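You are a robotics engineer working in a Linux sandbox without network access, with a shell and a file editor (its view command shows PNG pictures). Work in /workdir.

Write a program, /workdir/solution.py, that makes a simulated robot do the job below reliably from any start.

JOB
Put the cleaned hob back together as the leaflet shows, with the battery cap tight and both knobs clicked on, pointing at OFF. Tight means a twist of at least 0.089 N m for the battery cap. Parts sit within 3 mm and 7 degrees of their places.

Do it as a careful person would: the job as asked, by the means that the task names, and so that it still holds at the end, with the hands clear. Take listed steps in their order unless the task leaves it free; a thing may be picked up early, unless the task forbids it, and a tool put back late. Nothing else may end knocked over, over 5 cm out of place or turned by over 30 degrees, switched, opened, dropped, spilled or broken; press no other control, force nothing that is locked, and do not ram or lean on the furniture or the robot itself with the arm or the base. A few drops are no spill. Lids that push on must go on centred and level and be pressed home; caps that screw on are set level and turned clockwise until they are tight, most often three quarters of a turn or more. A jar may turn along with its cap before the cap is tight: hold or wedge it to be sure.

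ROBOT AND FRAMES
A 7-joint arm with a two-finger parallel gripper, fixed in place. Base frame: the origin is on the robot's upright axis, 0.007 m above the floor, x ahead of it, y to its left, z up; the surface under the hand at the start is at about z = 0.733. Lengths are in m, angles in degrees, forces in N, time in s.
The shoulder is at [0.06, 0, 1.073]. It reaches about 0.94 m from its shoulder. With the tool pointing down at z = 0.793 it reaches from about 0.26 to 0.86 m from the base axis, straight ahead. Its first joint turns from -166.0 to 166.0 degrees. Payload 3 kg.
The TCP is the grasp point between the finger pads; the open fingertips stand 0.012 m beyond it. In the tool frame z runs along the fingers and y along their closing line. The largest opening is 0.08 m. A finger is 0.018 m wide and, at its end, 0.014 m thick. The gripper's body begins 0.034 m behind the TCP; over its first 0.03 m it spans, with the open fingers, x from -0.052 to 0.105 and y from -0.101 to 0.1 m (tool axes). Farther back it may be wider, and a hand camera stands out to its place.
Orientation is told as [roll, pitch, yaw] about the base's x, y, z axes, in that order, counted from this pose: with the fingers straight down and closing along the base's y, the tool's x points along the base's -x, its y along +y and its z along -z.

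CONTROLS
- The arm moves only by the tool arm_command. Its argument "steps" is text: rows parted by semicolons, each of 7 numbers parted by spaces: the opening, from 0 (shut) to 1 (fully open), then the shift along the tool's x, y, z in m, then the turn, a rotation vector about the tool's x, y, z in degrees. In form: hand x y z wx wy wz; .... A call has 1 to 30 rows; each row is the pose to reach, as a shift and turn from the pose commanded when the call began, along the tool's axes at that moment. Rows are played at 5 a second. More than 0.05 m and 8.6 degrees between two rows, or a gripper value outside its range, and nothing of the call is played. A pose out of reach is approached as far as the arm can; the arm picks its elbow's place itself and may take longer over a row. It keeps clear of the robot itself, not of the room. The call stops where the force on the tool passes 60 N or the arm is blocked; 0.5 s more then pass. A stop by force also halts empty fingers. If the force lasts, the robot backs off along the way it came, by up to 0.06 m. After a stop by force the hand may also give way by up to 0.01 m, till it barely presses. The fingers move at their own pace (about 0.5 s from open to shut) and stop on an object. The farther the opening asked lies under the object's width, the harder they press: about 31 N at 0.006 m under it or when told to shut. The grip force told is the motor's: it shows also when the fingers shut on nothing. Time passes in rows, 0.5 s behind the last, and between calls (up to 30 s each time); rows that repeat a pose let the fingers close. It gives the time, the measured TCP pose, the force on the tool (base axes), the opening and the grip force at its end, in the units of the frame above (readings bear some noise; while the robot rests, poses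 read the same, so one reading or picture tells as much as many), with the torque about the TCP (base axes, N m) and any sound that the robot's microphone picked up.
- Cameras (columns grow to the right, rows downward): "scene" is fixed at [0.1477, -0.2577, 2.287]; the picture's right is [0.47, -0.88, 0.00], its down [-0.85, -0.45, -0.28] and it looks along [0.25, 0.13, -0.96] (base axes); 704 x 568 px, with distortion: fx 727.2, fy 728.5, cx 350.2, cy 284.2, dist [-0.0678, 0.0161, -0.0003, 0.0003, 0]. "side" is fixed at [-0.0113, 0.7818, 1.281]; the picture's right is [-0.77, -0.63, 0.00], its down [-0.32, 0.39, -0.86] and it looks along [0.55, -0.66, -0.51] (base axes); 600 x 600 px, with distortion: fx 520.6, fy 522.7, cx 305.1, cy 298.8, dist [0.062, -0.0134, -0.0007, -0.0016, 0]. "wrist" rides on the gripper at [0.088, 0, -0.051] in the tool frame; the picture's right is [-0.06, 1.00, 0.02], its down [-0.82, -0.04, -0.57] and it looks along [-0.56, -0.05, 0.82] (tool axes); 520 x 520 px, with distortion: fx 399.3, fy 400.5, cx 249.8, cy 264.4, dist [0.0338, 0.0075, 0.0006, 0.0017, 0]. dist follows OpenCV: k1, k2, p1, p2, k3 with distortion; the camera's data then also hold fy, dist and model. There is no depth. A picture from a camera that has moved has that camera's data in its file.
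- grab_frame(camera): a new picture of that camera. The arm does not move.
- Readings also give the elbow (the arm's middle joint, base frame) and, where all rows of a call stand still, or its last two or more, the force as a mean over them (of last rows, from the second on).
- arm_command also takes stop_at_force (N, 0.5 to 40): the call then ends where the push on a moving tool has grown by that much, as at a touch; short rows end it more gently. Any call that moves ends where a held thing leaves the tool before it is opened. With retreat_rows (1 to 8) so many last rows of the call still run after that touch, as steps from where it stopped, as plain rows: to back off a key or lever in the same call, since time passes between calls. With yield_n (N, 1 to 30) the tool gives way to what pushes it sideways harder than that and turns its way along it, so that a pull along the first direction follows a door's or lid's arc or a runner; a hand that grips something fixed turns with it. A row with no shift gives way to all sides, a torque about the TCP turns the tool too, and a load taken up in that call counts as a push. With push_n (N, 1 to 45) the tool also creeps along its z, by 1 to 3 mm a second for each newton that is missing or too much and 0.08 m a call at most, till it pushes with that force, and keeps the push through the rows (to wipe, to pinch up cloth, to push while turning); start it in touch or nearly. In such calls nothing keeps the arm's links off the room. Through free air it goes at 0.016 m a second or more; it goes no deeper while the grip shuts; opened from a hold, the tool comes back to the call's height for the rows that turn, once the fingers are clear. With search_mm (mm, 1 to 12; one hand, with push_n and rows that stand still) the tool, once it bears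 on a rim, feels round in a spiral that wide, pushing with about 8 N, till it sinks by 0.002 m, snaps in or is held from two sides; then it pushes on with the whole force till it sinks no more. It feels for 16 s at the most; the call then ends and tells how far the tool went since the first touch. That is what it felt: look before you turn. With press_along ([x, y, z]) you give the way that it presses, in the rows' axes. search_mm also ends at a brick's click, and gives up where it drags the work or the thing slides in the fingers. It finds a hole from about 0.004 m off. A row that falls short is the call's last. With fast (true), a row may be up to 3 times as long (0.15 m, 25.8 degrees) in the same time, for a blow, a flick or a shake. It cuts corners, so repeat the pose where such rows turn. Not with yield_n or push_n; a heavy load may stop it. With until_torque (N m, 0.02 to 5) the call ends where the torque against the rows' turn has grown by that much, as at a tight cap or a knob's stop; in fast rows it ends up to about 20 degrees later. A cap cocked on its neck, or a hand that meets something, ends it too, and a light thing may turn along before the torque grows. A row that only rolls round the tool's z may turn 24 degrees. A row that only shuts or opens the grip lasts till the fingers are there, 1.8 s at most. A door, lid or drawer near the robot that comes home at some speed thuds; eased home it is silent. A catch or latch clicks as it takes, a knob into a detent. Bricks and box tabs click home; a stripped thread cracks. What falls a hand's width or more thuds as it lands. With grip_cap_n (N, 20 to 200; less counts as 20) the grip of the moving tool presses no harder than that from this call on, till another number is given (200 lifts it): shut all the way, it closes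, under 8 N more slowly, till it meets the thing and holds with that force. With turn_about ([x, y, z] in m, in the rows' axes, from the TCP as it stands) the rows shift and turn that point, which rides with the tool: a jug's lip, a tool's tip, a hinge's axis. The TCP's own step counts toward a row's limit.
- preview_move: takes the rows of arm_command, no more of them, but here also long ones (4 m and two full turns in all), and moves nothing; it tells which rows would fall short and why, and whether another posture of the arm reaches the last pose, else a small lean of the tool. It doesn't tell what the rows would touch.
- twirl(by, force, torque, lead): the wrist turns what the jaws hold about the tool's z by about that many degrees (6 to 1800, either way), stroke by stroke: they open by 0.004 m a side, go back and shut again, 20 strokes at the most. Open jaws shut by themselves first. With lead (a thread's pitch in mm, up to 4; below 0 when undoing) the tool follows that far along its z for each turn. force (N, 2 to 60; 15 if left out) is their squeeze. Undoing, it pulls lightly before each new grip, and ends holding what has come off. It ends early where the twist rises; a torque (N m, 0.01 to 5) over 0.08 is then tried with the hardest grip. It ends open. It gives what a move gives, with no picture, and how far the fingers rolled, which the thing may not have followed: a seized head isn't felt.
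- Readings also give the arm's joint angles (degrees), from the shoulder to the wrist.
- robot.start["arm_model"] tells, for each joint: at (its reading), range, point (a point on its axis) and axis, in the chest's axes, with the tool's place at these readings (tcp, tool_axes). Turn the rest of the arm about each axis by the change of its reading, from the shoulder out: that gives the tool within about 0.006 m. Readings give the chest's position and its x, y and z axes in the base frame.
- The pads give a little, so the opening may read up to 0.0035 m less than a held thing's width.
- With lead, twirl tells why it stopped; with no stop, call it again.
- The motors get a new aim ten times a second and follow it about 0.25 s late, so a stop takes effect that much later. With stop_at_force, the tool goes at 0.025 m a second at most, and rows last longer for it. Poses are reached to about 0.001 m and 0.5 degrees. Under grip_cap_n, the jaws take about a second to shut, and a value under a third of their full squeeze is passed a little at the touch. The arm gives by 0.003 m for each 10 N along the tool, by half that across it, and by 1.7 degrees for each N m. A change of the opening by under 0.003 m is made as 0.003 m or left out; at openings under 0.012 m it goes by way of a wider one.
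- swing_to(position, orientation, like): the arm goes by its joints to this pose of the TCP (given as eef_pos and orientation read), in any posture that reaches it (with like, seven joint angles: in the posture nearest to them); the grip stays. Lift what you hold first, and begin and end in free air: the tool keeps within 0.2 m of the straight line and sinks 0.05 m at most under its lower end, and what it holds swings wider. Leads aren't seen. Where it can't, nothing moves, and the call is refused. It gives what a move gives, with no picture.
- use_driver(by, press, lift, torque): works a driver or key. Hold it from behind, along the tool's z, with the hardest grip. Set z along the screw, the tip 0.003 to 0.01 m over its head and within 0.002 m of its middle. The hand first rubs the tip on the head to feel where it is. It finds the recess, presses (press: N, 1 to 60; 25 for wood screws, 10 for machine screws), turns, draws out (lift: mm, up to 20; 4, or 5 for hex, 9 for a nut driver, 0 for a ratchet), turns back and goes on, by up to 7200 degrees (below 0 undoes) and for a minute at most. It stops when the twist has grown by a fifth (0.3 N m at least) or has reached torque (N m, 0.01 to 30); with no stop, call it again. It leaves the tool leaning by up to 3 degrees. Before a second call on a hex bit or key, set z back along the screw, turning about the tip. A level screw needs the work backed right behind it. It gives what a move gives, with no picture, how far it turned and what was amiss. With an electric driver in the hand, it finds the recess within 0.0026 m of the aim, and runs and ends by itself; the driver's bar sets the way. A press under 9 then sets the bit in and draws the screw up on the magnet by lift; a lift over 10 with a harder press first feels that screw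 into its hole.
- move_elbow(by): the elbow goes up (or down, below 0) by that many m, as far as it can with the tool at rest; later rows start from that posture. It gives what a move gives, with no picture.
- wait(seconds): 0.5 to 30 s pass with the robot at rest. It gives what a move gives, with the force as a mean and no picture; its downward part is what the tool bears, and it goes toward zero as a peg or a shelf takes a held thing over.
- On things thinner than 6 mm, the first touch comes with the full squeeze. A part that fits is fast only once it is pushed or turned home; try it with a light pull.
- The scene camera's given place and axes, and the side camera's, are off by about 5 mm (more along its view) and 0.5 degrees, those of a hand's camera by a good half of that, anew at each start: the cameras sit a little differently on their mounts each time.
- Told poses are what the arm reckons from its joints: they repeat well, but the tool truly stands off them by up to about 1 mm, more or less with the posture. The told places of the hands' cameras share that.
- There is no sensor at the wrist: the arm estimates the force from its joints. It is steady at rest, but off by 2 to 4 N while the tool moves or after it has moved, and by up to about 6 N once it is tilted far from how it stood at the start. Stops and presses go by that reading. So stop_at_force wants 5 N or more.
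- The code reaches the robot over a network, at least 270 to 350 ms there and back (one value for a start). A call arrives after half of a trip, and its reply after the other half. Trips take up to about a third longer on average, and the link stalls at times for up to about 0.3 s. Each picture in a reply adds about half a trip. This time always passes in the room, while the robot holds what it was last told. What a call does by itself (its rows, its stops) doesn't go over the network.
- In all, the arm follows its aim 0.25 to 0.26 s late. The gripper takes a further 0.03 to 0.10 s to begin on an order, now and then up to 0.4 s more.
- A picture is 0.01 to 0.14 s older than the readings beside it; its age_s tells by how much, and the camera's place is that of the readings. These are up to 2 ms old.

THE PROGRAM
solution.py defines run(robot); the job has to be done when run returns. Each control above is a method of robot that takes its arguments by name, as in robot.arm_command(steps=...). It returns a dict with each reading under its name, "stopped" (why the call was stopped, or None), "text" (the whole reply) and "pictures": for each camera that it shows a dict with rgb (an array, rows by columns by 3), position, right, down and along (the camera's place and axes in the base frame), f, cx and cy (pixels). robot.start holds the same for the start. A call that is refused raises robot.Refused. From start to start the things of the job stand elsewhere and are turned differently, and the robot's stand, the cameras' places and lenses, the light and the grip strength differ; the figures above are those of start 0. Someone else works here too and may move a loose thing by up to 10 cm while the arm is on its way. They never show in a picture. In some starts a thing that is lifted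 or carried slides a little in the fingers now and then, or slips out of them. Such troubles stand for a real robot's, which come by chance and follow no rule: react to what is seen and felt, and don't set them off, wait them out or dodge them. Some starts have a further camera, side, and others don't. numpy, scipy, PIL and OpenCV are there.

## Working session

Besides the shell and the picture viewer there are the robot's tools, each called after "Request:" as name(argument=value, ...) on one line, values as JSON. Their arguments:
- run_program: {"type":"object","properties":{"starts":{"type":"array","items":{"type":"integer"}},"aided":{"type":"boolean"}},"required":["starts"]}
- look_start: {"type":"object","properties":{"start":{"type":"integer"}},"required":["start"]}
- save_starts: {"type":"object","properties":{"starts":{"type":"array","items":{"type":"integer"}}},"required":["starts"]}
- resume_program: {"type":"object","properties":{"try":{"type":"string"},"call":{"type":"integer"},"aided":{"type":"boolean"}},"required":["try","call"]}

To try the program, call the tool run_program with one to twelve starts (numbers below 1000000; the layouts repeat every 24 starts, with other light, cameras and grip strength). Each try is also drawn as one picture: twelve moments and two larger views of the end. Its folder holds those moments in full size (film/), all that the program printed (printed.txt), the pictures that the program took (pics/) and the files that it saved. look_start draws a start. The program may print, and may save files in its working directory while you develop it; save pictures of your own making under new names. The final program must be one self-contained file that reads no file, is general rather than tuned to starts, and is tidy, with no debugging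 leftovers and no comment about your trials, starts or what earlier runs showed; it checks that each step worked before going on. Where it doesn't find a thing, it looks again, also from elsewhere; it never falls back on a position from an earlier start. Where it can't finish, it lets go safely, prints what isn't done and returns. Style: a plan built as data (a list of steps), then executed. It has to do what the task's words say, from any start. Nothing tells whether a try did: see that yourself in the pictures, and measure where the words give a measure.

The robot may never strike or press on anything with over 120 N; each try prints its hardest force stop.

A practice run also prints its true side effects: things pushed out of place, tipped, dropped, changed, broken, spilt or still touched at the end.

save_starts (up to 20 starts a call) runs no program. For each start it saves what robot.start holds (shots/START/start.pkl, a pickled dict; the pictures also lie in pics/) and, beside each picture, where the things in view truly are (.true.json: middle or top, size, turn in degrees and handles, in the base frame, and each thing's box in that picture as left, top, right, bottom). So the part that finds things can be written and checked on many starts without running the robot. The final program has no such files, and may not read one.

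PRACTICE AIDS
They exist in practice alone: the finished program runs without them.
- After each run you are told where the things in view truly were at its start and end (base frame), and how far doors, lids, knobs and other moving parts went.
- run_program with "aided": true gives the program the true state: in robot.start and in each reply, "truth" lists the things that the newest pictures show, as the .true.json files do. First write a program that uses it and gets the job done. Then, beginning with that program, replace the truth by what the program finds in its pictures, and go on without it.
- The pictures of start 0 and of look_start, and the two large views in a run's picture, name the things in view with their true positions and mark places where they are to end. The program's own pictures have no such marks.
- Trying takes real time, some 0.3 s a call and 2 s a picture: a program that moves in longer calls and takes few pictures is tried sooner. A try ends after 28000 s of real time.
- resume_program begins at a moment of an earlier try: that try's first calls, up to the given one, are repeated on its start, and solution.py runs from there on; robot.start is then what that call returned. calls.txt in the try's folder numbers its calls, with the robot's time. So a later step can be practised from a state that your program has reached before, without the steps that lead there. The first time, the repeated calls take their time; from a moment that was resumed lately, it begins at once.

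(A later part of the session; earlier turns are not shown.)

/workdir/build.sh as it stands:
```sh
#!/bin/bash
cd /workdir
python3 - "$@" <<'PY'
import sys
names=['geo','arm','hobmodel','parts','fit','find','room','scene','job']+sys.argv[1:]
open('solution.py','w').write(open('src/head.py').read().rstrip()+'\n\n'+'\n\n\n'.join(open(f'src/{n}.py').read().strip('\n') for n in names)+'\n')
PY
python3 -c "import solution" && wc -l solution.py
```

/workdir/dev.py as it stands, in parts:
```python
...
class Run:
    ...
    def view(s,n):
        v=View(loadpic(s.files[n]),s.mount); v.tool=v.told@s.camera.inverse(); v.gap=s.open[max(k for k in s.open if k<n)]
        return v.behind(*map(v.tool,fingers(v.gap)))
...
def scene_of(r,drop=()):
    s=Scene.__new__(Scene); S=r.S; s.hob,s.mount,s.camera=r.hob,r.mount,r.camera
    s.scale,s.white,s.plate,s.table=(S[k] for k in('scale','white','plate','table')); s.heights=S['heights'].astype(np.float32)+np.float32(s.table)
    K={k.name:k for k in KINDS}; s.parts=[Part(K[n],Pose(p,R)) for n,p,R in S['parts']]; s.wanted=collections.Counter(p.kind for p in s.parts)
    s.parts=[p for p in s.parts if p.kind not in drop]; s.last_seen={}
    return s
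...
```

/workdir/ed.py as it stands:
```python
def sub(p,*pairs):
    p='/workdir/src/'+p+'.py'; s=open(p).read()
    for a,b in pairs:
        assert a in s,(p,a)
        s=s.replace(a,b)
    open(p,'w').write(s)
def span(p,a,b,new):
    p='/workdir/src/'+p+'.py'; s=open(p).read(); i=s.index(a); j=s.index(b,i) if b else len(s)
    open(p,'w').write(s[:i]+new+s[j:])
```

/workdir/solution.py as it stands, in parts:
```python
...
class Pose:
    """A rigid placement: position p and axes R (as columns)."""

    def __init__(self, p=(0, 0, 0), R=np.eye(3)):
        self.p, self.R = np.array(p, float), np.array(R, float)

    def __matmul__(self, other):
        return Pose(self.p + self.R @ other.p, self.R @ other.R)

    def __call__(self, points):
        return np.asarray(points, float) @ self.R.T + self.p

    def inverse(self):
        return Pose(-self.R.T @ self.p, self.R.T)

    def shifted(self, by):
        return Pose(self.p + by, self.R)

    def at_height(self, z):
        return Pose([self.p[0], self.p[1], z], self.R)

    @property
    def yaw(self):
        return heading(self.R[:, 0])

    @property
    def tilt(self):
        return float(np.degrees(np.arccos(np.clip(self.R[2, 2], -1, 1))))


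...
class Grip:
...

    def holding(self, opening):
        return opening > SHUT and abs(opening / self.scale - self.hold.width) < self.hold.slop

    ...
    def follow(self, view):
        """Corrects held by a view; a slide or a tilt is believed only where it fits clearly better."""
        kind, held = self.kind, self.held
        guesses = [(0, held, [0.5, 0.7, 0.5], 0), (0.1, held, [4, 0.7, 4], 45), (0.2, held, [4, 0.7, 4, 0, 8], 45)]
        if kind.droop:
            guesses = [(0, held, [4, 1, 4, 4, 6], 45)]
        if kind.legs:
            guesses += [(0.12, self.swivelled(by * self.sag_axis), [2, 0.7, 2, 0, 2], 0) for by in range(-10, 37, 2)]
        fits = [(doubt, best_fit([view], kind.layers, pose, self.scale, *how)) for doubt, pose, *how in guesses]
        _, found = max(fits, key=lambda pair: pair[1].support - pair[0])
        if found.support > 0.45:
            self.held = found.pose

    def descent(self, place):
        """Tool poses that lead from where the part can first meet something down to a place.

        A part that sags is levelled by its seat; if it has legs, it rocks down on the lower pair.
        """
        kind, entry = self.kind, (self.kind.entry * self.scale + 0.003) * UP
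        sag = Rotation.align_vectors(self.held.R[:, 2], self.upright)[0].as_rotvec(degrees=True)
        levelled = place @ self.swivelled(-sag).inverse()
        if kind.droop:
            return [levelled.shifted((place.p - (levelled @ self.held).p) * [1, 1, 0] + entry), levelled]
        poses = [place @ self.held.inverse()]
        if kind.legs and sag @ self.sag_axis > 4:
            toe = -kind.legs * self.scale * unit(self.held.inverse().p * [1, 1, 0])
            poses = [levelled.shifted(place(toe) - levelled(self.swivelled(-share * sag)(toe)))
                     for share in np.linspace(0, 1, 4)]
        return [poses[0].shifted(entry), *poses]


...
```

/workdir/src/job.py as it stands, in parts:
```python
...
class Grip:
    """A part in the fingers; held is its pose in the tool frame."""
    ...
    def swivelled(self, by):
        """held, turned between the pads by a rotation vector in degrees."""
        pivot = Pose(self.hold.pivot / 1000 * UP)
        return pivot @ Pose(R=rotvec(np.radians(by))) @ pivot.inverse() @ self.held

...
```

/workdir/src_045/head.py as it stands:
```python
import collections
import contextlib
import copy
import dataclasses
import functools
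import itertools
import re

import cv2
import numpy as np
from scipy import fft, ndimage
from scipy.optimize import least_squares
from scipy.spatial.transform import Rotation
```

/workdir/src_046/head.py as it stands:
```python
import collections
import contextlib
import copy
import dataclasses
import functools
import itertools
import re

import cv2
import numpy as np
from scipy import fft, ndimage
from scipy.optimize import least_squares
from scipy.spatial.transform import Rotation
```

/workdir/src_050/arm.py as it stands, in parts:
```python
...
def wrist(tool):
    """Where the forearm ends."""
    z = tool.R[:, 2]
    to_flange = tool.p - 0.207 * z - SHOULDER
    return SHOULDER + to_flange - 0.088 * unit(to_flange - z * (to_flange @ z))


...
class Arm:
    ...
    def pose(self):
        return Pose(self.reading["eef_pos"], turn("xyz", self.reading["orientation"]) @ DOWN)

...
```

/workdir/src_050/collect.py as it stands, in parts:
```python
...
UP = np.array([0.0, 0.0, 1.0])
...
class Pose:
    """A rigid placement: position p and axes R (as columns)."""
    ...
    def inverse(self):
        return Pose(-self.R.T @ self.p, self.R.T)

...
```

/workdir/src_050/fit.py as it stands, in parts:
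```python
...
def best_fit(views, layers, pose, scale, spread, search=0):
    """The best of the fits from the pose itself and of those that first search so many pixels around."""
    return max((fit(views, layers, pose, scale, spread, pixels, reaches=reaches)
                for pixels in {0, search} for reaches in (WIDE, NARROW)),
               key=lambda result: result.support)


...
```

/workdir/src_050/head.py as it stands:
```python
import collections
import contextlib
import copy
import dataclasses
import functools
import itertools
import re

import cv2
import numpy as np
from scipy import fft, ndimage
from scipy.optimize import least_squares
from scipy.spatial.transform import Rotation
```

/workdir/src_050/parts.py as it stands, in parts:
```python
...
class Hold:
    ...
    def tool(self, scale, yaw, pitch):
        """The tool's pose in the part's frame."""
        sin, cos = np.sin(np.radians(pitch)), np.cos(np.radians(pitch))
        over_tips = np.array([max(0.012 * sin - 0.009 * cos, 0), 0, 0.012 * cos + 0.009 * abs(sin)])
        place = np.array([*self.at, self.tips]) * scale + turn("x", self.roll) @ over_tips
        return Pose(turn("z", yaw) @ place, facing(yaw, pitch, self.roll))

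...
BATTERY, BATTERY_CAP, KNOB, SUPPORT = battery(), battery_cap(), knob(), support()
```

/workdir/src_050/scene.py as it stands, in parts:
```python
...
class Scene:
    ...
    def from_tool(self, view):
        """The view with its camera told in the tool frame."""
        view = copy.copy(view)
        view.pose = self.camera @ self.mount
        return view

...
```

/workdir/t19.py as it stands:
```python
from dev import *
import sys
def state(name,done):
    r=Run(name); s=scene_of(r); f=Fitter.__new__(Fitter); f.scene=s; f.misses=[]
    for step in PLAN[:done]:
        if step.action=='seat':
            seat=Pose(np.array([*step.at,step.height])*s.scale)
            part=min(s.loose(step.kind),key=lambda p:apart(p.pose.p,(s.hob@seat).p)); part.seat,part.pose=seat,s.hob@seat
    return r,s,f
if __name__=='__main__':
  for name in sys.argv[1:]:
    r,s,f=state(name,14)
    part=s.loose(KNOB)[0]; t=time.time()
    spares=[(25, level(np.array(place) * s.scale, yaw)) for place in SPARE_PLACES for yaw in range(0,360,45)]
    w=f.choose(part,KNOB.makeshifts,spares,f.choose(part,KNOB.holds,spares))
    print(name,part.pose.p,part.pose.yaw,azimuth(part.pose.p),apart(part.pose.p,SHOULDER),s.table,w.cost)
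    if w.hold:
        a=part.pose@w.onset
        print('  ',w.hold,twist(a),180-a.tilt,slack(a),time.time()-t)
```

```bash
cd /workdir && sed -n '/^def support/,/^$/p' src/parts.py; cat > t36.py <<'E'
from t19 import *
import pickle, multiprocessing as mp
def views_of(name):
    r=Run(name)
    if name.startswith('048') or name.startswith('049'):
        n0=[int(l.split()[0]) for l in open(r.d+'/calls.txt') if 'grab_frame' in l]
        fs=sorted(glob.glob(r.d+'/pics/*wrist.png'),key=lambda f:int(f.split('/')[-1].split('_')[0]))
        n0=[n-511 for n in n0 if n>511] if max(n0)>511 else n0
        r.files=dict(zip(n0[::-1],fs[::-1]))
    L=open(r.d+'/log.txt').read()
    return r,[int(x) for x in re.findall(r'\[(\d+)\] HELD pan',L)]
def job(a):
    name,n=a
    r,_=views_of(name); s=scene_of(r); v=s.from_tool(r.view(n)); out=[]
    for h in SUPPORT.holds:
        part=type('P',(),dict(kind=SUPPORT,pose=Pose()))
        g=Grip(part,h,h.tool(s.scale,0,0),s.scale); held=g.held
        gs=[('n',held,[.5,.7,.5],0),('s',held,[4,.7,4],45),('t',held,[4,.7,4,0,8],45)]+[(by,g.swivelled(by*g.sag_axis),[2,.7,2,0,2],0) for by in range(-10,37,2)]
        res=[]
        for k,p,*how in gs:
            f=best_fit([v],SUPPORT.layers,p,s.scale,*how)
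            pv=h.pivot/1000*UP
            slide=(f.pose(held.inverse()(pv))-pv)*1e3
            sag=Rotation.from_matrix(f.pose.R@held.R.T).as_rotvec(degrees=True)@g.sag_axis
            res.append((k,f.support,f.points,slide,sag))
        out.append(res)
    return name,n,max(out,key=lambda res:max(x[1]*x[2] for x in res))
if __name__=='__main__':
    jobs=[]
    for name in ['050_start%d'%k for k in range(2412,2424)]+['048_start2410','049_start2410']:
        ns=views_of(name)[1]
        jobs+=[(name,n) for n in (ns[:4] if name.startswith('050') else ns[::2])]
    with mp.Pool(os.cpu_count()) as p: R=p.map(job,jobs)
    pickle.dump(R,open('t36.pkl','wb'))
E
nproc; time OMP_NUM_THREADS=1 python3 t36.py 2>&1 | tail -5
```

```text
def support():
    solids = [Tube(3.75, 0, 21, at=at) for at in itertools.product((-LEG, LEG), repeat=2)]
    side = [((-87.75, 81.25, 20.5), (87.75, 87.75, 29.5)), ((-3.25, 28.5, 47.7), (3.25, 87.5, 56.8)),
            ((-3.25, 78.5, 29), (3.25, 87.5, 48))]
    solids += [Block(*level((0, 0, 0), yaw)(corners)) for yaw in SQUARELY for corners in side]
    return Kind("pan support", 124, [solids], rims=[], paints=[], entry=8, period=90, legs=LEG,
                holds=[Hold(6.5, 41, 8, at=(x, 0), yaws=SQUARELY, pitch=0) for x in (-40, 40)])

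2
    r=Run(name)
  File "/workdir/dev.py", line 89, in __init__
    s.d=glob.glob(f'/workdir/runs/{name}')[0]; S=pickle.load(open(s.d+'/survey.pkl','rb')); s.S=S
                                                             ~~~~^^^^^^^^^^^^^^^^^^^^^^^^
FileNotFoundError: [Errno 2] No such file or directory: '/workdir/runs/049_start2410/survey.pkl'
real	0m0.588s
user	0m0.380s
sys	0m0.100s
```

```bash
cd /workdir && ls runs/048_start2410 runs/049_start2410; cp runs/048_start2410/survey.pkl runs/049_start2410/; time OMP_NUM_THREADS=1 timeout 560 python3 t36.py 2>&1 | tail -5
```

```text
runs/048_start2410:
calls.txt
film
film.png
log.txt
pics
printed.txt
solution.py
survey.pkl

runs/049_start2410:
calls.txt
film
film.png
log.txt
pics
printed.txt
solution.py
real	5m4.496s
user	9m14.450s
sys	0m1.691s
```

```bash
cd /workdir && cat > t37.py <<'E'
import pickle, numpy as np
np.set_printoptions(precision=1,suppress=True)
R=pickle.load(open('t36.pkl','rb'))
D={'n':0,'s':.1,'t':.2}
def d(x): return f"{x[0]} {x[1]:.2f} {x[2]} {x[3]} {x[4]:.1f}"
for name,n,res in R:
    old=max(res,key=lambda x:x[1]-D.get(x[0],.12))
    sag=max(res[3:],key=lambda x:x[1])
    if old[0]!='n' or sag[1]>res[0][1]+.05: print(name[:3],name[-4:],n,'nom %.2f %d'%res[0][1:3],'| s',d(res[1]),'| sag',d(sag),'| old',old[0])
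print(len(R), np.percentile([r[2][0][1] for r in R if r[0][:3]=='050'],[0,10,50,100])*100)
E
python3 t37.py
```

```text
050 2412 578 nom 0.63 265 | s s 0.63 265 [-0.2 -0.1  0.2] 0.0 | sag 0 0.69 265 [-0.2 -0.1  0.2] -0.3 | old n
050 2413 562 nom 0.59 258 | s s 0.59 258 [ 0.6  0.1 -0.3] 0.0 | sag 2 0.66 256 [ 0.4  0.3 -0.7] -0.4 | old n
050 2413 584 nom 0.74 270 | s s 0.75 271 [-0.1 -0.   0.7] 0.0 | sag -2 0.80 265 [-0.1 -0.   0.8] -0.3 | old n
050 2413 586 nom 0.28 263 | s s 0.32 311 [ 4.1 -0.1  4.4] 0.0 | sag 4 0.75 318 [-0.3 -0.   1.7] 4.2 | old 4
050 2414 550 nom 0.53 224 | s s 0.51 225 [-0.3  0.8  1.2] 0.0 | sag 0 0.65 218 [0.2 0.8 0.7] -0.4 | old 0
050 2414 552 nom 0.53 223 | s s 0.51 224 [-0.3  0.8  1.1] 0.0 | sag 0 0.64 219 [0.1 0.8 0.8] -0.3 | old n
050 2414 574 nom 0.71 207 | s s 0.73 195 [-0.2  0.8  0.8] 0.0 | sag -2 0.86 189 [-0.2  0.8  1. ] -0.3 | old -2
050 2414 576 nom 0.62 220 | s s 0.66 221 [-0.2  0.7  0.8] 0.0 | sag 0 0.75 216 [-0.2  0.7  0.9] -0.3 | old 0
050 2417 569 nom 0.58 282 | s s 0.58 281 [ 0.2  0.3 -0.3] 0.0 | sag -2 0.70 281 [ 0.3  0.3 -0.4] -0.3 | old -2
050 2417 571 nom 0.61 280 | s s 0.61 280 [ 0.2  0.3 -0.3] 0.0 | sag 0 0.69 281 [ 0.3  0.2 -0.4] -0.2 | old n
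050 2418 604 nom 0.06 133 | s s 0.07 130 [ 0.8  0.3 -0.5] 0.0 | sag 30 0.31 438 [ 0.3 -1.   0.8] 31.2 | old 30
050 2418 606 nom 0.07 134 | s s 0.08 133 [ 0.9 -0.5 -0.1] 0.0 | sag 30 0.31 442 [ 0.1 -0.8  1. ] 31.1 | old 30
050 2418 629 nom 0.78 129 | s s 0.78 129 [ 0.7  0.2 -0.6] 0.0 | sag -4 0.87 101 [ 2.7  0.3 -3.7] -2.6 | old n
050 2418 632 nom 0.68 130 | s s 0.67 129 [ 0.7  0.2 -0.6] 0.0 | sag -6 0.85 99 [ 3.5  0.3 -4.8] -3.6 | old -6
050 2419 582 nom 0.66 359 | s s 0.66 359 [0.6 0.1 0.1] 0.0 | sag -2 0.76 357 [0.6 0.1 0.2] -0.3 | old n
050 2420 540 nom 0.51 237 | s s 0.56 235 [1.  0.3 0. ] 0.0 | sag 4 0.64 236 [ 0.6  0.3 -0.1] -0.3 | old 4
050 2420 543 nom 0.15 231 | s s 0.23 155 [-4.5  0.2 -8.7] 0.0 | sag 34 0.33 409 [ 2.1  1.  -4.5] 36.4 | old 34
050 2421 527 nom 0.58 251 | s s 0.59 251 [0.  0.4 0.9] 0.0 | sag 2 0.69 252 [0.3 0.4 0.7] -0.4 | old n
050 2421 530 nom 0.53 254 | s s 0.53 253 [0.3 0.5 0.9] 0.0 | sag 0 0.63 252 [0.3 0.5 0.7] -0.3 | old n
050 2421 552 nom 0.10 259 | s s 0.17 165 [-5.9  0.6 -8.3] 0.0 | sag 34 0.34 397 [ 2.1  1.7 -4.1] 36.8 | old 34
050 2421 554 nom 0.50 239 | s s 0.49 238 [ 0.5  0.3 -0.1] 0.0 | sag 0 0.56 248 [0.2 0.4 0.5] -0.4 | old n
050 2422 612 nom 0.58 230 | s s 0.58 230 [ 0.4 -0.2 -0.2] 0.0 | sag -2 0.68 229 [ 0.4 -0.2 -0.4] -0.3 | old n
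050 2422 636 nom 0.53 230 | s s 0.53 230 [-0.2 -0.3  0.2] 0.0 | sag 0 0.63 233 [ 0.8  0.2 -0.6] -0.5 | old n
050 2422 639 nom 0.11 251 | s s 0.18 182 [-8.5 -1.  -6.4] 0.0 | sag 30 0.33 514 [1.4 0.5 0.3] 31.5 | old 30
050 2423 493 nom 0.55 266 | s s 0.55 264 [ 0.5  0.  -0.1] 0.0 | sag -4 0.68 264 [ 0.1  0.1 -0.4] -0.5 | old -4
050 2423 495 nom 0.57 263 | s s 0.56 264 [ 0.3  0.2 -0.1] 0.0 | sag -2 0.70 263 [-0.   0.1 -0.3] -0.4 | old -2
048 2410 25 nom 0.22 282 | s s 0.28 230 [-8.5  0.2 -7. ] 0.0 | sag 12 0.70 295 [0.2 0.3 1.5] 12.5 | old 12
048 2410 33 nom 0.16 278 | s s 0.31 245 [-8.4  0.2 -5.1] 0.0 | sag 12 0.72 294 [-1.   0.3  2.1] 10.7 | old 12
048 2410 41 nom 0.10 278 | s s 0.39 265 [-9.4 -0.4 -2.7] 0.0 | sag 6 0.71 302 [-2.1  0.3  2.8] 8.9 | old 6
048 2410 49 nom 0.18 277 | s s 0.36 289 [-9.9 -0.3 -0.9] 0.0 | sag 4 0.69 305 [-2.9  0.2  3.2] 7.2 | old 4
048 2410 59 nom 0.15 277 | s s 0.20 272 [-1.8 -0.8 -4.5] 0.0 | sag 12 0.78 313 [-3.5  0.2  4.3] 14.4 | old 12
048 2410 93 nom 0.21 347 | s s 0.22 406 [3.9 0.1 7. ] 0.0 | sag 12 0.72 422 [0.4 0.2 1.7] 11.4 | old 12
048 2410 101 nom 0.17 354 | s s 0.32 404 [4.4 0.1 6.6] 0.0 | sag 14 0.70 427 [1.6 0.2 2.4] 9.5 | old 14
048 2410 109 nom 0.21 344 | s s 0.33 392 [6.9 0.2 5.5] 0.0 | sag 10 0.50 410 [1.4 0.2 0.1] 10.1 | old 10
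048 2410 117 nom 0.19 349 | s s 0.26 422 [6.  0.5 9.8] 0.0 | sag 10 0.45 440 [-2.7  0.1  4.3] 7.4 | old 10
049 2410 24 nom 0.36 274 | s s 0.55 278 [-0.3  0.2 -1.1] 0.0 | sag -2 0.71 280 [ 0.4  0.1 -0.6] 0.8 | old -2
049 2410 74 nom 0.18 278 | s s 0.34 281 [-4.2 -0.1 -3.2] 0.0 | sag 4 0.70 293 [-0.5  0.1  0.6] 5.5 | old 4
59 [ 6.  24.2 61.2 78.3]
```

```bash
cd /workdir && cat > e.py <<'E'
from ed import *
sub('job',
('''    def holding(self, opening):
''','''    @property
    def sag(self):
        """How the part has tilted since it was taken, as a rotation vector in degrees."""
        return Rotation.align_vectors(self.held.R[:, 2], self.upright)[0].as_rotvec(degrees=True)

    def holding(self, opening):
'''),
('''            guesses += [(0.12, self.swivelled(by * self.sag_axis), [2, 0.7, 2, 0, 2], 0) for by in range(-10, 37, 2)]
''','''            guesses += [(0.18, self.swivelled(by * self.sag_axis - self.sag), [2, 0.7, 2, 0, 2], 0)
                        for by in range(0, 37, 2)]
'''),
('''        kind, entry = self.kind, (self.kind.entry * self.scale + 0.003) * UP
        sag = Rotation.align_vectors(self.held.R[:, 2], self.upright)[0].as_rotvec(degrees=True)
''','''        kind, sag, entry = self.kind, self.sag, (self.kind.entry * self.scale + 0.003) * UP
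'''))
E
PYTHONPATH=. python3 e.py && cat > t37.py <<'E'
import pickle, numpy as np
np.set_printoptions(precision=1,suppress=True)
R=pickle.load(open('t36.pkl','rb'))
D={'n':0,'s':.1,'t':.2}
def d(x): return f"{x[0]} {x[1]:.2f} {x[2]} {x[3]} {x[4]:.1f}"
for name,n,res in R:
    res=[x for x in res if isinstance(x[0],str) or x[0]>=0]
    new=max(res,key=lambda x:x[1]-D.get(x[0],.18))
    if new[0]!='n' and new[1]>.45: print(name[:3],name[-4:],n,'nom %.2f %d'%res[0][1:3],'| new',d(new))
E
python3 t37.py; ./build.sh; grep -nE "_log|pickle|truth|open\(" solution.py; awk 'length>120' solution.py; wc -l solution.py; python3 -c "import solution"; cp -r src src_051
```

```text
050 2413 586 nom 0.28 263 | new 4 0.75 318 [-0.3 -0.   1.7] 4.2
048 2410 25 nom 0.22 282 | new 12 0.70 295 [0.2 0.3 1.5] 12.5
048 2410 33 nom 0.16 278 | new 12 0.72 294 [-1.   0.3  2.1] 10.7
048 2410 41 nom 0.10 278 | new 6 0.71 302 [-2.1  0.3  2.8] 8.9
048 2410 49 nom 0.18 277 | new 4 0.69 305 [-2.9  0.2  3.2] 7.2
048 2410 59 nom 0.15 277 | new 12 0.78 313 [-3.5  0.2  4.3] 14.4
048 2410 93 nom 0.21 347 | new 12 0.72 422 [0.4 0.2 1.7] 11.4
048 2410 101 nom 0.17 354 | new 14 0.70 427 [1.6 0.2 2.4] 9.5
048 2410 109 nom 0.21 344 | new 10 0.50 410 [1.4 0.2 0.1] 10.1
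048 2410 117 nom 0.19 349 | new 10 0.45 440 [-2.7  0.1  4.3] 7.4
049 2410 24 nom 0.36 274 | new 0 0.71 280 [ 0.4  0.1 -0.6] 0.8
049 2410 74 nom 0.18 278 | new 4 0.70 293 [-0.5  0.1  0.6] 5.5
1952 solution.py
1952 solution.py
```

Request:
run_program(starts=[4800,4801,4802,4803,4804,4805,4806,4807,4808,4809,4810,4811], aided=false)

```text
start 4800: the program ran to its end; ended at 1202 s after 549 calls; force stops 1, the hardest at 60 N; side effects: none; picture: runs/051_start4800/film.png
truly, at the start (base frame, m): demonstration hob middle [0.466, -0.042, 0.779], turned -80.0 degrees; wide-holed drip bowl middle [0.595, 0.273, 0.74], turned -55.0 degrees; large burner head middle [0.803, 0.366, 0.742], turned 24.0 degrees; large flame ring middle [0.594, 0.41, 0.739], turned 96.0 degrees; large burner cap middle [0.667, -0.604, 0.74], turned 71.0 degrees; pan support middle [0.364, 0.266, 0.761], turned -87.0 degrees; narrow-holed drip bowl middle [0.594, -0.41, 0.74], turned -70.0 degrees; small burner head middle [0.758, -0.34, 0.742], turned 58.0 degrees; small flame ring middle [0.708, 0.136, 0.739], turned 131.0 degrees; small burner cap middle [0.761, -0.406, 0.74], turned -43.0 degrees; pan support middle [0.392, -0.379, 0.761], turned -87.0 degrees; spark battery middle [0.375, -0.53, 0.757], turned 95.0 degrees; gas knob middle [0.308, 0.47, 0.746], turned -35.0 degrees; gas knob middle [0.495, 0.45, 0.746], turned -23.0 degrees; battery cap middle [0.489, -0.537, 0.745], turned 7.0 degrees
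truly, at the end (base frame, m): demonstration hob middle [0.466, -0.042, 0.779], turned -80.0 degrees; wide-holed drip bowl middle [0.486, 0.061, 0.806], turned -78.0 degrees; large burner head middle [0.486, 0.061, 0.814], turned -80.0 degrees; large flame ring middle [0.486, 0.062, 0.824], turned 31.0 degrees; large burner cap middle [0.486, 0.063, 0.831], turned 6.0 degrees; pan support middle [0.487, 0.063, 0.827], turned -80.0 degrees; narrow-holed drip bowl middle [0.52, -0.134, 0.806], turned -50.0 degrees; small burner head middle [0.52, -0.132, 0.814], turned -82.0 degrees; small flame ring middle [0.521, -0.133, 0.824], turned 95.0 degrees; small burner cap middle [0.521, -0.132, 0.831], turned -18.0 degrees; pan support middle [0.52, -0.133, 0.827], turned -80.0 degrees; spark battery middle [0.366, -0.06, 0.795], turned 152.0 degrees; gas knob middle [0.348, 0.038, 0.813], turned -79.0 degrees; gas knob middle [0.382, -0.157, 0.813], turned -84.0 degrees; battery cap middle [0.365, -0.06, 0.812], turned 79.0 degrees
Setback: the small flame ring doesn't sit right.
The hob is back together.

start 4801: the program ran to its end; ended at 1610 s after 700 calls; force stops 0; side effects: none; picture: runs/051_start4801/film.png
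truly, at the start (base frame, m): demonstration hob middle [0.436, 0.126, 0.793], turned -88.0 degrees; wide-holed drip bowl middle [0.552, 0.489, 0.751], turned -78.0 degrees; large burner head middle [0.736, 0.436, 0.753], turned 34.0 degrees; large flame ring middle [0.747, -0.208, 0.75], turned -12.0 degrees; large burner cap middle [0.73, -0.342, 0.751], turned -66.0 degrees; pan support middle [0.342, 0.459, 0.774], turned -84.0 degrees; narrow-holed drip bowl middle [0.615, -0.2, 0.751], turned -81.0 degrees; small burner head middle [0.483, 0.599, 0.753], turned 172.0 degrees; small flame ring middle [0.626, -0.37, 0.75], turned 128.0 degrees; small burner cap middle [0.696, 0.579, 0.751], turned 97.0 degrees; pan support middle [0.387, -0.246, 0.774], turned -81.0 degrees; spark battery middle [0.48, -0.389, 0.769], turned 16.0 degrees; gas knob middle [0.364, 0.633, 0.757], turned 97.0 degrees; gas knob middle [0.829, -0.237, 0.757], turned -129.0 degrees; battery cap middle [0.597, 0.673, 0.756], turned -137.0 degrees
truly, at the end (base frame, m): demonstration hob middle [0.435, 0.126, 0.793], turned -88.0 degrees; wide-holed drip bowl middle [0.473, 0.236, 0.822], turned 170.0 degrees; large burner head middle [0.472, 0.235, 0.831], turned -88.0 degrees; large flame ring middle [0.473, 0.235, 0.841], turned 5.0 degrees; large burner cap middle [0.472, 0.235, 0.849], turned -4.0 degrees; pan support middle [0.472, 0.236, 0.845], turned -88.0 degrees; narrow-holed drip bowl middle [0.48, 0.02, 0.822], turned -55.0 degrees; small burner head middle [0.48, 0.022, 0.831], turned -89.0 degrees; small flame ring middle [0.481, 0.022, 0.841], turned -175.0 degrees; small burner cap middle [0.481, 0.023, 0.849], turned -20.0 degrees; pan support middle [0.48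, 0.021, 0.845], turned -88.0 degrees; spark battery middle [0.326, 0.122, 0.81], turned 77.0 degrees; gas knob middle [0.321, 0.229, 0.83], turned -90.0 degrees; gas knob middle [0.329, 0.015, 0.83], turned -89.0 degrees; battery cap middle [0.325, 0.122, 0.829], turned -177.0 degrees
Setback: the small flame ring is no longer where it was.
Setback: the small burner cap doesn't sit right.
Setback: the small burner cap doesn't sit right.
Setback: the small burner cap doesn't sit right.
Setback: the arm stopped: stopped in row 5: the held thing left the tool; the commanded pose is now the measured one.
The hob is back together.

start 4802: the program ran to its end; ended at 1457 s after 643 calls; force stops 0; side effects: none; picture: runs/051_start4802/film.png
truly, at the start (base frame, m): demonstration hob middle [0.547, 0.02, 0.787], turned -1.0 degrees; wide-holed drip bowl middle [0.6, -0.365, 0.747], turned -103.0 degrees; large burner head middle [0.724, 0.571, 0.749], turned -2.0 degrees; large flame ring middle [0.837, -0.392, 0.746], turned 161.0 degrees; large burner cap middle [0.723, -0.197, 0.747], turned 96.0 degrees; pan support middle [0.386, 0.347, 0.768], turned -110.0 degrees; narrow-holed drip bowl middle [0.577, 0.25, 0.747], turned -61.0 degrees; small burner head middle [0.623, 0.449, 0.749], turned -70.0 degrees; small flame ring middle [0.722, 0.361, 0.746], turned 3.0 degrees; small burner cap middle [0.524, 0.567, 0.747], turned -81.0 degrees; pan support middle [0.428, -0.38, 0.768], turned 84.0 degrees; spark battery middle [0.411, -0.539, 0.764], turned 145.0 degrees; gas knob middle [0.529, 0.448, 0.753], turned 89.0 degrees; gas knob middle [0.541, -0.559, 0.753], turned 125.0 degrees; battery cap middle [0.683, -0.534, 0.752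], turned 142.0 degrees
truly, at the end (base frame, m): demonstration hob middle [0.546, 0.02, 0.787], turned -1.0 degrees; wide-holed drip bowl middle [0.446, 0.059, 0.814], turned 20.0 degrees; large burner head middle [0.445, 0.058, 0.822], turned 3.0 degrees; large flame ring middle [0.446, 0.06, 0.833], turned 93.0 degrees; large burner cap middle [0.445, 0.06, 0.84], turned 80.0 degrees; pan support middle [0.446, 0.06, 0.836], turned -91.0 degrees; narrow-holed drip bowl middle [0.648, 0.056, 0.814], turned -136.0 degrees; small burner head middle [0.647, 0.058, 0.822], turned -1.0 degrees; small flame ring middle [0.647, 0.058, 0.833], turned -9.0 degrees; small burner cap middle [0.647, 0.058, 0.84], turned -126.0 degrees; pan support middle [0.648, 0.057, 0.836], turned 179.0 degrees; spark battery middle [0.545, -0.085, 0.803], turned -171.0 degrees; gas knob middle [0.646, -0.085, 0.822], turned 2.0 degrees; gas knob middle [0.444, -0.083, 0.822], turned 2.0 degrees; battery cap middle [0.545, -0.084, 0.821], turned 173.0 degrees; hob leaflet middle [0.924, 0.008, 0.864], turned -87.0 degrees
Setback: the wide-holed drip bowl doesn't sit right.
Setback: the arm stopped: stopped in row 9: the held thing left the tool; the commanded pose is now the measured one.
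Setback: the arm stopped: stopped in row 6: the held thing left the tool; the commanded pose is now the measured one.
The hob is back together.

start 4803: the program ran to its end; ended at 1277 s after 575 calls; force stops 1, the hardest at 60 N; side effects: none; picture: runs/051_start4803/film.png
truly, at the start (base frame, m): demonstration hob middle [0.415, 0.095, 0.794], turned -85.0 degrees; wide-holed drip bowl middle [0.62, -0.273, 0.756], turned -78.0 degrees; large burner head middle [0.567, 0.534, 0.758], turned -55.0 degrees; large flame ring middle [0.557, -0.383, 0.755], turned 108.0 degrees; large burner cap middle [0.743, 0.427, 0.756], turned -148.0 degrees; pan support middle [0.37, 0.416, 0.777], turned -95.0 degrees; narrow-holed drip bowl middle [0.588, 0.406, 0.756], turned 63.0 degrees; small burner head middle [0.432, 0.586, 0.758], turned -78.0 degrees; small flame ring middle [0.666, 0.238, 0.755], turned -75.0 degrees; small burner cap middle [0.757, -0.338, 0.756], turned -15.0 degrees; pan support middle [0.397, -0.29, 0.777], turned -71.0 degrees; spark battery middle [0.422, -0.437, 0.773], turned -95.0 degrees; gas knob middle [0.672, -0.09, 0.761], turned 146.0 degrees; gas knob middle [0.244, 0.509, 0.761], turned 53.0 degrees; battery cap middle [0.624, -0.509, 0.76], turned -17.0 degrees
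truly, at the end (base frame, m): demonstration hob middle [0.415, 0.095, 0.794], turned -85.0 degrees; wide-holed drip bowl middle [0.444, 0.195, 0.821], turned -35.0 degrees; large burner head middle [0.442, 0.195, 0.829], turned -84.0 degrees; large flame ring middle [0.442, 0.195, 0.838], turned 128.0 degrees; large burner cap middle [0.442, 0.195, 0.845], turned -84.0 degrees; pan support middle [0.444, 0.195, 0.842], turned -85.0 degrees; narrow-holed drip bowl middle [0.461, 0.0, 0.821], turned 24.0 degrees; small burner head middle [0.461, 0.0, 0.829], turned -84.0 degrees; small flame ring middle [0.462, 0.0, 0.838], turned -111.0 degrees; small burner cap middle [0.462, -0.001, 0.845], turned 4.0 degrees; pan support middle [0.461, 0.001, 0.842], turned -85.0 degrees; spark battery middle [0.316, 0.086, 0.81], turned -30.0 degrees; gas knob middle [0.324, -0.011, 0.828], turned -85.0 degrees; gas knob middle [0.307, 0.183, 0.828], turned -87.0 degrees; battery cap middle [0.315, 0.086, 0.827], turned -133.0 degrees
The hob is back together.

start 4804: the program ran to its end; ended at 1178 s after 533 calls; force stops 1, the hardest at 60 N; side effects: none; picture: runs/051_start4804/film.png
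truly, at the start (base frame, m): demonstration hob middle [0.45, 0.089, 0.776], turned -88.0 degrees; wide-holed drip bowl middle [0.581, 0.46, 0.738], turned 78.0 degrees; large burner head middle [0.63, 0.629, 0.74], turned 9.0 degrees; large flame ring middle [0.741, 0.403, 0.737], turned 109.0 degrees; large burner cap middle [0.639, -0.061, 0.738], turned 68.0 degrees; pan support middle [0.385, 0.422, 0.759], turned -106.0 degrees; narrow-holed drip bowl middle [0.736, -0.226, 0.738], turned -96.0 degrees; small burner head middle [0.709, 0.583, 0.74], turned 122.0 degrees; small flame ring middle [0.65, 0.118, 0.737], turned -169.0 degrees; small burner cap middle [0.62, -0.32, 0.738], turned 168.0 degrees; pan support middle [0.441, -0.333, 0.759], turned -159.0 degrees; spark battery middle [0.482, -0.448, 0.755], turned 34.0 degrees; gas knob middle [0.376, 0.607, 0.743], turned -72.0 degrees; gas knob middle [0.675, -0.415, 0.743], turned 76.0 degrees; battery cap middle [0.488, 0.584, 0.742], turned 27.0 degrees
truly, at the end (base frame, m): demonstration hob middle [0.449, 0.089, 0.776], turned -88.0 degrees; wide-holed drip bowl middle [0.484, 0.189, 0.803], turned 67.0 degrees; large burner head middle [0.483, 0.189, 0.811], turned -89.0 degrees; large flame ring middle [0.485, 0.189, 0.821], turned 35.0 degrees; large burner cap middle [0.485, 0.189, 0.828], turned 115.0 degrees; pan support middle [0.485, 0.19, 0.824], turned -88.0 degrees; narrow-holed drip bowl middle [0.49, -0.009, 0.803], turned -60.0 degrees; small burner head middle [0.489, -0.008, 0.811], turned -88.0 degrees; small flame ring middle [0.49, -0.007, 0.821], turned 57.0 degrees; small burner cap middle [0.49, -0.008, 0.828], turned -161.0 degrees; pan support middle [0.49,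 -0.008, 0.824], turned -178.0 degrees; spark battery middle [0.348, 0.086, 0.792], turned -174.0 degrees; gas knob middle [0.345, 0.184, 0.811], turned -90.0 degrees; gas knob middle [0.351, -0.013, 0.811], turned -87.0 degrees; battery cap middle [0.348, 0.086, 0.81], turned 63.0 degrees
The hob is back together.

start 4805: the program ran to its end; ended at 1682 s after 702 calls; force stops 0; side effects: none; picture: runs/051_start4805/film.png
truly, at the start (base frame, m): demonstration hob middle [0.485, 0.046, 0.792], turned -90.0 degrees; wide-holed drip bowl middle [0.612, 0.382, 0.753], turned -101.0 degrees; large burner head middle [0.723, 0.545, 0.755], turned -40.0 degrees; large flame ring middle [0.719, 0.217, 0.752], turned -24.0 degrees; large burner cap middle [0.688, 0.11, 0.753], turned 140.0 degrees; pan support middle [0.42, 0.434, 0.774], turned -96.0 degrees; narrow-holed drip bowl middle [0.543, -0.375, 0.753], turned -95.0 degrees; small burner head middle [0.773, 0.335, 0.755], turned -113.0 degrees; small flame ring middle [0.708, -0.164, 0.752], turned 117.0 degrees; small burner cap middle [0.65, -0.431, 0.753], turned -150.0 degrees; pan support middle [0.348, -0.294, 0.774], turned -96.0 degrees; spark battery middle [0.479, -0.46, 0.77], turned 117.0 degrees; gas knob middle [0.56, -0.532, 0.759], turned -172.0 degrees; gas knob middle [0.546, 0.577, 0.759], turned -24.0 degrees; battery cap middle [0.374, 0.587, 0.758], turned -29.0 degrees
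truly, at the end (base frame, m): demonstration hob middle [0.486, 0.046, 0.792], turned -90.0 degrees; wide-holed drip bowl middle [0.523, 0.145, 0.819], turned -37.0 degrees; large burner head middle [0.522, 0.145, 0.827], turned -89.0 degrees; large flame ring middle [0.522, 0.146, 0.837], turned -54.0 degrees; large burner cap middle [0.522, 0.147, 0.844], turned 50.0 degrees; pan support middle [0.522, 0.145, 0.841], turned -90.0 degrees; narrow-holed drip bowl middle [0.525, -0.053, 0.819], turned -15.0 degrees; small burner head middle [0.524, -0.054, 0.827], turned -89.0 degrees; small flame ring middle [0.524, -0.054, 0.837], turned 103.0 degrees; small burner cap middle [0.523, -0.054, 0.844], turned -119.0 degrees; pan support middle [0.524, -0.054, 0.841], turned 0.0 degrees; spark battery middle [0.384, 0.045, 0.808], turned 179.0 degrees; gas knob middle [0.384, -0.054, 0.827], turned -91.0 degrees; gas knob middle [0.383, 0.144, 0.827], turned -92.0 degrees; battery cap middle [0.384, 0.045, 0.826], turned 121.0 degrees
Setback: the arm stopped: stopped in row 5: the held thing left the tool; the commanded pose is now the measured one.
Setback: the narrow-holed drip bowl has slipped out of the fingers.
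Setback: the narrow-holed drip bowl has shifted.
Setback: the narrow-holed drip bowl has shifted.
Setback: the narrow-holed drip bowl has shifted.
Setback: the narrow-holed drip bowl has shifted.
Setback: the arm stopped: stopped in row 12: the held thing left the tool; the commanded pose is now the measured one.
Setback: the arm stopped: stopped in row 4: the held thing left the tool; the commanded pose is now the measured one.
The hob is back together.

start 4806: the program ran to its end; ended at 1250 s after 546 calls; force stops 1, the hardest at 84 N; side effects: none; picture: runs/051_start4806/film.png
truly, at the start (base frame, m): demonstration hob middle [0.407, 0.091, 0.782], turned -84.0 degrees; wide-holed drip bowl middle [0.586, -0.24, 0.742], turned -75.0 degrees; large burner head middle [0.654, 0.571, 0.745], turned 116.0 degrees; large flame ring middle [0.646, -0.375, 0.741], turned 112.0 degrees; large burner cap middle [0.8, 0.43, 0.743], turned -102.0 degrees; pan support middle [0.365, 0.457, 0.764], turned -88.0 degrees; narrow-holed drip bowl middle [0.551, 0.465, 0.742], turned -93.0 degrees; small burner head middle [0.762, -0.264, 0.745], turned -174.0 degrees; small flame ring middle [0.648, -0.016, 0.741], turned 165.0 degrees; small burner cap middle [0.722, 0.539, 0.743], turned -25.0 degrees; pan support middle [0.413, -0.263, 0.764], turned 180.0 degrees; spark battery middle [0.424, -0.441, 0.76], turned -28.0 degrees; gas knob middle [0.439, 0.601, 0.748], turned 141.0 degrees; gas knob middle [0.514, -0.378, 0.748], turned 74.0 degrees; battery cap middle [0.503, 0.642, 0.747], turned 50.0 degrees
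truly, at the end (base frame, m): demonstration hob middle [0.406, 0.091, 0.782], turned -84.0 degrees; wide-holed drip bowl middle [0.434, 0.197, 0.81], turned -23.0 degrees; large burner head middle [0.434, 0.196, 0.818], turned -84.0 degrees; large flame ring middle [0.434, 0.197, 0.828], turned 118.0 degrees; large burner cap middle [0.434, 0.197, 0.836], turned 158.0 degrees; pan support middle [0.432, 0.196, 0.832], turned -84.0 degrees; narrow-holed drip bowl middle [0.455, -0.006, 0.81], turned -149.0 degrees; small burner head middle [0.455, -0.006, 0.818], turned -84.0 degrees; small flame ring middle [0.455, -0.005, 0.828], turned 36.0 degrees; small burner cap middle [0.455, -0.005, 0.836], turned 161.0 degrees; pan support middle [0.456, -0.007, 0.832], turned -174.0 degrees; spark battery middle [0.301, 0.08, 0.798], turned 9.0 degrees; gas knob middle [0.291, 0.181, 0.818], turned -86.0 degrees; gas knob middle [0.312, -0.021, 0.818], turned -82.0 degrees; battery cap middle [0.302, 0.08, 0.817], turned -103.0 degrees
The hob is back together.

start 4807: the program ran to its end; ended at 1291 s after 570 calls; force stops 0; side effects: none; picture: runs/051_start4807/film.png
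truly, at the start (base frame, m): demonstration hob middle [0.431, 0.036, 0.784], turned -89.0 degrees; wide-holed drip bowl middle [0.637, 0.346, 0.746], turned -173.0 degrees; large burner head middle [0.65, 0.116, 0.748], turned 93.0 degrees; large flame ring middle [0.625, 0.478, 0.745], turned -158.0 degrees; large burner cap middle [0.717, -0.153, 0.746], turned -84.0 degrees; pan support middle [0.35, 0.384, 0.767], turned -84.0 degrees; narrow-holed drip bowl middle [0.659, -0.35, 0.746], turned -97.0 degrees; small burner head middle [0.706, -0.498, 0.748], turned 42.0 degrees; small flame ring middle [0.463, 0.499, 0.745], turned 33.0 degrees; small burner cap middle [0.787, 0.386, 0.746], turned 100.0 degrees; pan support middle [0.429, -0.298, 0.767], turned -85.0 degrees; spark battery middle [0.445, -0.525, 0.762], turned -155.0 degrees; gas knob middle [0.358, 0.522, 0.751], turned -109.0 degrees; gas knob middle [0.529, -0.477, 0.751], turned 135.0 degrees; battery cap middle [0.859, -0.34, 0.75], turned -115.0 degrees
truly, at the end (base frame, m): demonstration hob middle [0.431, 0.037, 0.784], turned -89.0 degrees; wide-holed drip bowl middle [0.467, 0.135, 0.811], turned 154.0 degrees; large burner head middle [0.466, 0.136, 0.819], turned -89.0 degrees; large flame ring middle [0.467, 0.136, 0.829], turned 98.0 degrees; large burner cap middle [0.467, 0.135, 0.836], turned -53.0 degrees; pan support middle [0.468, 0.135, 0.832], turned -89.0 degrees; narrow-holed drip bowl middle [0.47, -0.061, 0.811], turned -87.0 degrees; small burner head middle [0.469, -0.061, 0.819], turned -89.0 degrees; small flame ring middle [0.47, -0.06, 0.829], turned -25.0 degrees; small burner cap middle [0.469, -0.06, 0.836], turned -80.0 degrees; pan support middle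 [0.469, -0.061, 0.832], turned -89.0 degrees; spark battery middle [0.329, 0.035, 0.8], turned -130.0 degrees; gas knob middle [0.328, 0.133, 0.818], turned -91.0 degrees; gas knob middle [0.331, -0.063, 0.818], turned -87.0 degrees; battery cap middle [0.33, 0.035, 0.818], turned 90.0 degrees
The hob is back together.

start 4808: the program ran to its end; ended at 2339 s after 915 calls; force stops 0; side effects: none; picture: runs/051_start4808/film.png
truly, at the start (base frame, m): demonstration hob middle [0.45, -0.033, 0.778], turned -101.0 degrees; wide-holed drip bowl middle [0.636, 0.307, 0.738], turned 156.0 degrees; large burner head middle [0.655, 0.002, 0.74], turned 27.0 degrees; large flame ring middle [0.86, 0.225, 0.737], turned 65.0 degrees; large burner cap middle [0.698, -0.164, 0.738], turned -88.0 degrees; pan support middle [0.425, 0.33, 0.76], turned 86.0 degrees; narrow-holed drip bowl middle [0.669, -0.486, 0.738], turned -88.0 degrees; small burner head middle [0.683, -0.339, 0.74], turned -180.0 degrees; small flame ring middle [0.697, 0.414, 0.737], turned 96.0 degrees; small burner cap middle [0.594, -0.639, 0.738], turned -78.0 degrees; pan support middle [0.355, -0.394, 0.76], turned -96.0 degrees; spark battery middle [0.292, -0.576, 0.756], turned -28.0 degrees; gas knob middle [0.362, -0.546, 0.744], turned 93.0 degrees; gas knob middle [0.618, 0.502, 0.744], turned -85.0 degrees; battery cap middle [0.493, 0.514, 0.743], turned -68.0 degrees
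truly, at the end (base frame, m): demonstration hob middle [0.449, -0.033, 0.778], turned -101.0 degrees; wide-holed drip bowl middle [0.506, 0.061, 0.806], turned 125.0 degrees; large burner head middle [0.505, 0.061, 0.814], turned -103.0 degrees; large flame ring middle [0.505, 0.061, 0.824], turned -51.0 degrees; large burner cap middle [0.505, 0.061, 0.832], turned -54.0 degrees; pan support middle [0.506, 0.06, 0.828], turned 80.0 degrees; narrow-holed drip bowl middle [0.468, -0.14, 0.806], turned -68.0 degrees; small burner head middle [0.468, -0.139, 0.814], turned -101.0 degrees; small flame ring middle [0.469, -0.139, 0.824], turned 40.0 degrees; small burner cap middle [0.469, -0.139, 0.832], turned 166.0 degrees; pan support middle [0.468, -0.14, 0.828], turned -101.0 degrees; spark battery middle [0.345, -0.013, 0.794], turned 34.0 degrees; gas knob middle [0.327, -0.114, 0.814], turned -100.0 degrees; gas knob middle [0.364, 0.087, 0.814], turned -102.0 degrees; battery cap middle [0.345, -0.013, 0.813], turned -69.0 degrees
Setback: the large burner head doesn't go into its seat.
Setback: the small burner cap is no longer where it was.
Setback: the arm stopped: stopped in row 19: the held thing left the tool; the commanded pose is now the measured one.
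Setback: the arm stopped: stopped in row 7: the held thing left the tool; the commanded pose is now the measured one.
The hob is back together.

start 4809: the program ran to its end; ended at 1318 s after 578 calls; force stops 0; side effects: none; picture: runs/051_start4809/film.png
truly, at the start (base frame, m): demonstration hob middle [0.421, -0.035, 0.792], turned -104.0 degrees; wide-holed drip bowl middle [0.594, 0.326, 0.751], turned -173.0 degrees; large burner head middle [0.64, -0.229, 0.753], turned -25.0 degrees; large flame ring middle [0.725, 0.381, 0.75], turned -154.0 degrees; large burner cap middle [0.712, -0.457, 0.751], turned -66.0 degrees; pan support middle [0.375, 0.316, 0.773], turned -96.0 degrees; narrow-holed drip bowl middle [0.552, -0.408, 0.751], turned -79.0 degrees; small burner head middle [0.725, -0.366, 0.753], turned -172.0 degrees; small flame ring middle [0.586, 0.547, 0.75], turned 120.0 degrees; small burner cap middle [0.769, 0.257, 0.751], turned 67.0 degrees; pan support middle [0.339, -0.362, 0.773], turned -101.0 degrees; spark battery middle [0.296, -0.486, 0.769], turned -132.0 degrees; gas knob middle [0.543, -0.541, 0.757], turned 179.0 degrees; gas knob middle [0.478, 0.473, 0.757], turned -177.0 degrees; battery cap middle [0.383, 0.491, 0.756], turned -61.0 degrees
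truly, at the end (base frame, m): demonstration hob middle [0.421, -0.034, 0.792], turned -104.0 degrees; wide-holed drip bowl middle [0.486, 0.057, 0.82], turned 148.0 degrees; large burner head middle [0.485, 0.058, 0.829], turned -104.0 degrees; large flame ring middle [0.486, 0.058, 0.839], turned 148.0 degrees; large burner cap middle [0.486, 0.058, 0.846], turned -20.0 degrees; pan support middle [0.484, 0.058, 0.842], turned -104.0 degrees; narrow-holed drip bowl middle [0.433, -0.146, 0.82], turned -82.0 degrees; small burner head middle [0.433, -0.145, 0.829], turned -104.0 degrees; small flame ring middle [0.434, -0.144, 0.839], turned 46.0 degrees; small burner cap middle [0.435, -0.145, 0.846], turned 24.0 degrees; pan support middle [0.434, -0.145, 0.842], turned -104.0 degrees; spark battery middle [0.317, -0.008, 0.808], turned -55.0 degrees; gas knob middle [0.292, -0.109, 0.828], turned -103.0 degrees; gas knob middle [0.343, 0.093, 0.828], turned -107.0 degrees; battery cap middle [0.317, -0.008, 0.827], turned -74.0 degrees
Setback: the large flame ring is no longer where it was.
The hob is back together.

start 4810: the program ran to its end; ended at 1196 s after 534 calls; force stops 1, the hardest at 119 N; side effects: none; picture: runs/051_start4810/film.png
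truly, at the start (base frame, m): demonstration hob middle [0.467, -0.057, 0.792], turned -92.0 degrees; wide-holed drip bowl middle [0.638, 0.27, 0.75], turned -165.0 degrees; large burner head middle [0.642, -0.555, 0.753], turned -138.0 degrees; large flame ring middle [0.698, -0.283, 0.749], turned -170.0 degrees; large burner cap middle [0.727, 0.047, 0.751], turned -167.0 degrees; pan support middle [0.399, 0.279, 0.773], turned -93.0 degrees; narrow-holed drip bowl middle [0.612, -0.401, 0.75], turned -75.0 degrees; small burner head middle [0.616, 0.544, 0.753], turned -9.0 degrees; small flame ring middle [0.678, -0.124, 0.749], turned 120.0 degrees; small burner cap middle [0.831, -0.389, 0.751], turned 80.0 degrees; pan support middle [0.43, -0.405, 0.773], turned -95.0 degrees; spark battery middle [0.298, -0.419, 0.769], turned 61.0 degrees; gas knob middle [0.41, 0.507, 0.756], turned -109.0 degrees; gas knob middle [0.467, -0.63, 0.756], turned -143.0 degrees; battery cap middle [0.524, 0.364, 0.755], turned -72.0 degrees
truly, at the end (base frame, m): demonstration hob middle [0.467, -0.057, 0.792], turned -92.0 degrees; wide-holed drip bowl middle [0.511, 0.046, 0.82], turned 150.0 degrees; large burner head middle [0.51, 0.047, 0.829], turned -93.0 degrees; large flame ring middle [0.511, 0.047, 0.839], turned -172.0 degrees; large burner cap middle [0.511, 0.047, 0.847], turned -155.0 degrees; pan support middle [0.512, 0.046, 0.843], turned -92.0 degrees; narrow-holed drip bowl middle [0.503, -0.164, 0.82], turned -43.0 degrees; small burner head middle [0.503, -0.164, 0.829], turned -92.0 degrees; small flame ring middle [0.504, -0.163, 0.839], turned -17.0 degrees; small burner cap middle [0.504, -0.164, 0.847], turned -57.0 degrees; pan support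 middle [0.502, -0.164, 0.843], turned -92.0 degrees; spark battery middle [0.359, -0.053, 0.809], turned 105.0 degrees; gas knob middle [0.363, 0.052, 0.828], turned -92.0 degrees; gas knob middle [0.355, -0.157, 0.828], turned -92.0 degrees; battery cap middle [0.359, -0.052, 0.827], turned -163.0 degrees
Setback: the wide-holed drip bowl is no longer where it was.
The hob is back together.

start 4811: the program ran to its end; ended at 1291 s after 571 calls; force stops 0; side effects: none; picture: runs/051_start4811/film.png
truly, at the start (base frame, m): demonstration hob middle [0.438, 0.101, 0.798], turned -91.0 degrees; wide-holed drip bowl middle [0.667, -0.211, 0.757], turned -108.0 degrees; large burner head middle [0.692, -0.044, 0.759], turned -41.0 degrees; large flame ring middle [0.784, -0.2, 0.756], turned -115.0 degrees; large burner cap middle [0.638, 0.14, 0.757], turned -135.0 degrees; pan support middle [0.343, 0.452, 0.779], turned -85.0 degrees; narrow-holed drip bowl middle [0.587, 0.458, 0.757], turned -95.0 degrees; small burner head middle [0.725, -0.34, 0.759], turned -169.0 degrees; small flame ring middle [0.747, 0.423, 0.756], turned 99.0 degrees; small burner cap middle [0.403, 0.592, 0.757], turned 158.0 degrees; pan support middle [0.37, -0.332, 0.779], turned -170.0 degrees; spark battery middle [0.346, -0.479, 0.775], turned 10.0 degrees; gas knob middle [0.584, -0.477, 0.763], turned -154.0 degrees; gas knob middle [0.895, -0.146, 0.763], turned 126.0 degrees; battery cap middle [0.259, 0.585, 0.762], turned 105.0 degrees
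truly, at the end (base frame, m): demonstration hob middle [0.438, 0.101, 0.798], turned -91.0 degrees; wide-holed drip bowl middle [0.48, 0.205, 0.827], turned -47.0 degrees; large burner head middle [0.48, 0.205, 0.835], turned -92.0 degrees; large flame ring middle [0.48, 0.206, 0.846], turned -101.0 degrees; large burner cap middle [0.481, 0.205, 0.853], turned 118.0 degrees; pan support middle [0.481, 0.206, 0.849], turned -91.0 degrees; narrow-holed drip bowl middle [0.475, -0.006, 0.827], turned -146.0 degrees; small burner head middle [0.476, -0.005, 0.835], turned -91.0 degrees; small flame ring middle [0.476, -0.005, 0.846], turned 143.0 degrees; small burner cap middle [0.477, -0.005, 0.853], turned 97.0 degrees; pan support middle [0.477, -0.006, 0.849], turned -91.0 degrees; spark battery middle [0.329, 0.103, 0.815], turned 100.0 degrees; gas knob middle [0.327, -0.002, 0.835], turned -91.0 degrees; gas knob middle [0.332, 0.209, 0.835], turned -94.0 degrees; battery cap middle [0.329, 0.103, 0.834], turned 146.0 degrees
The hob is back together.
```

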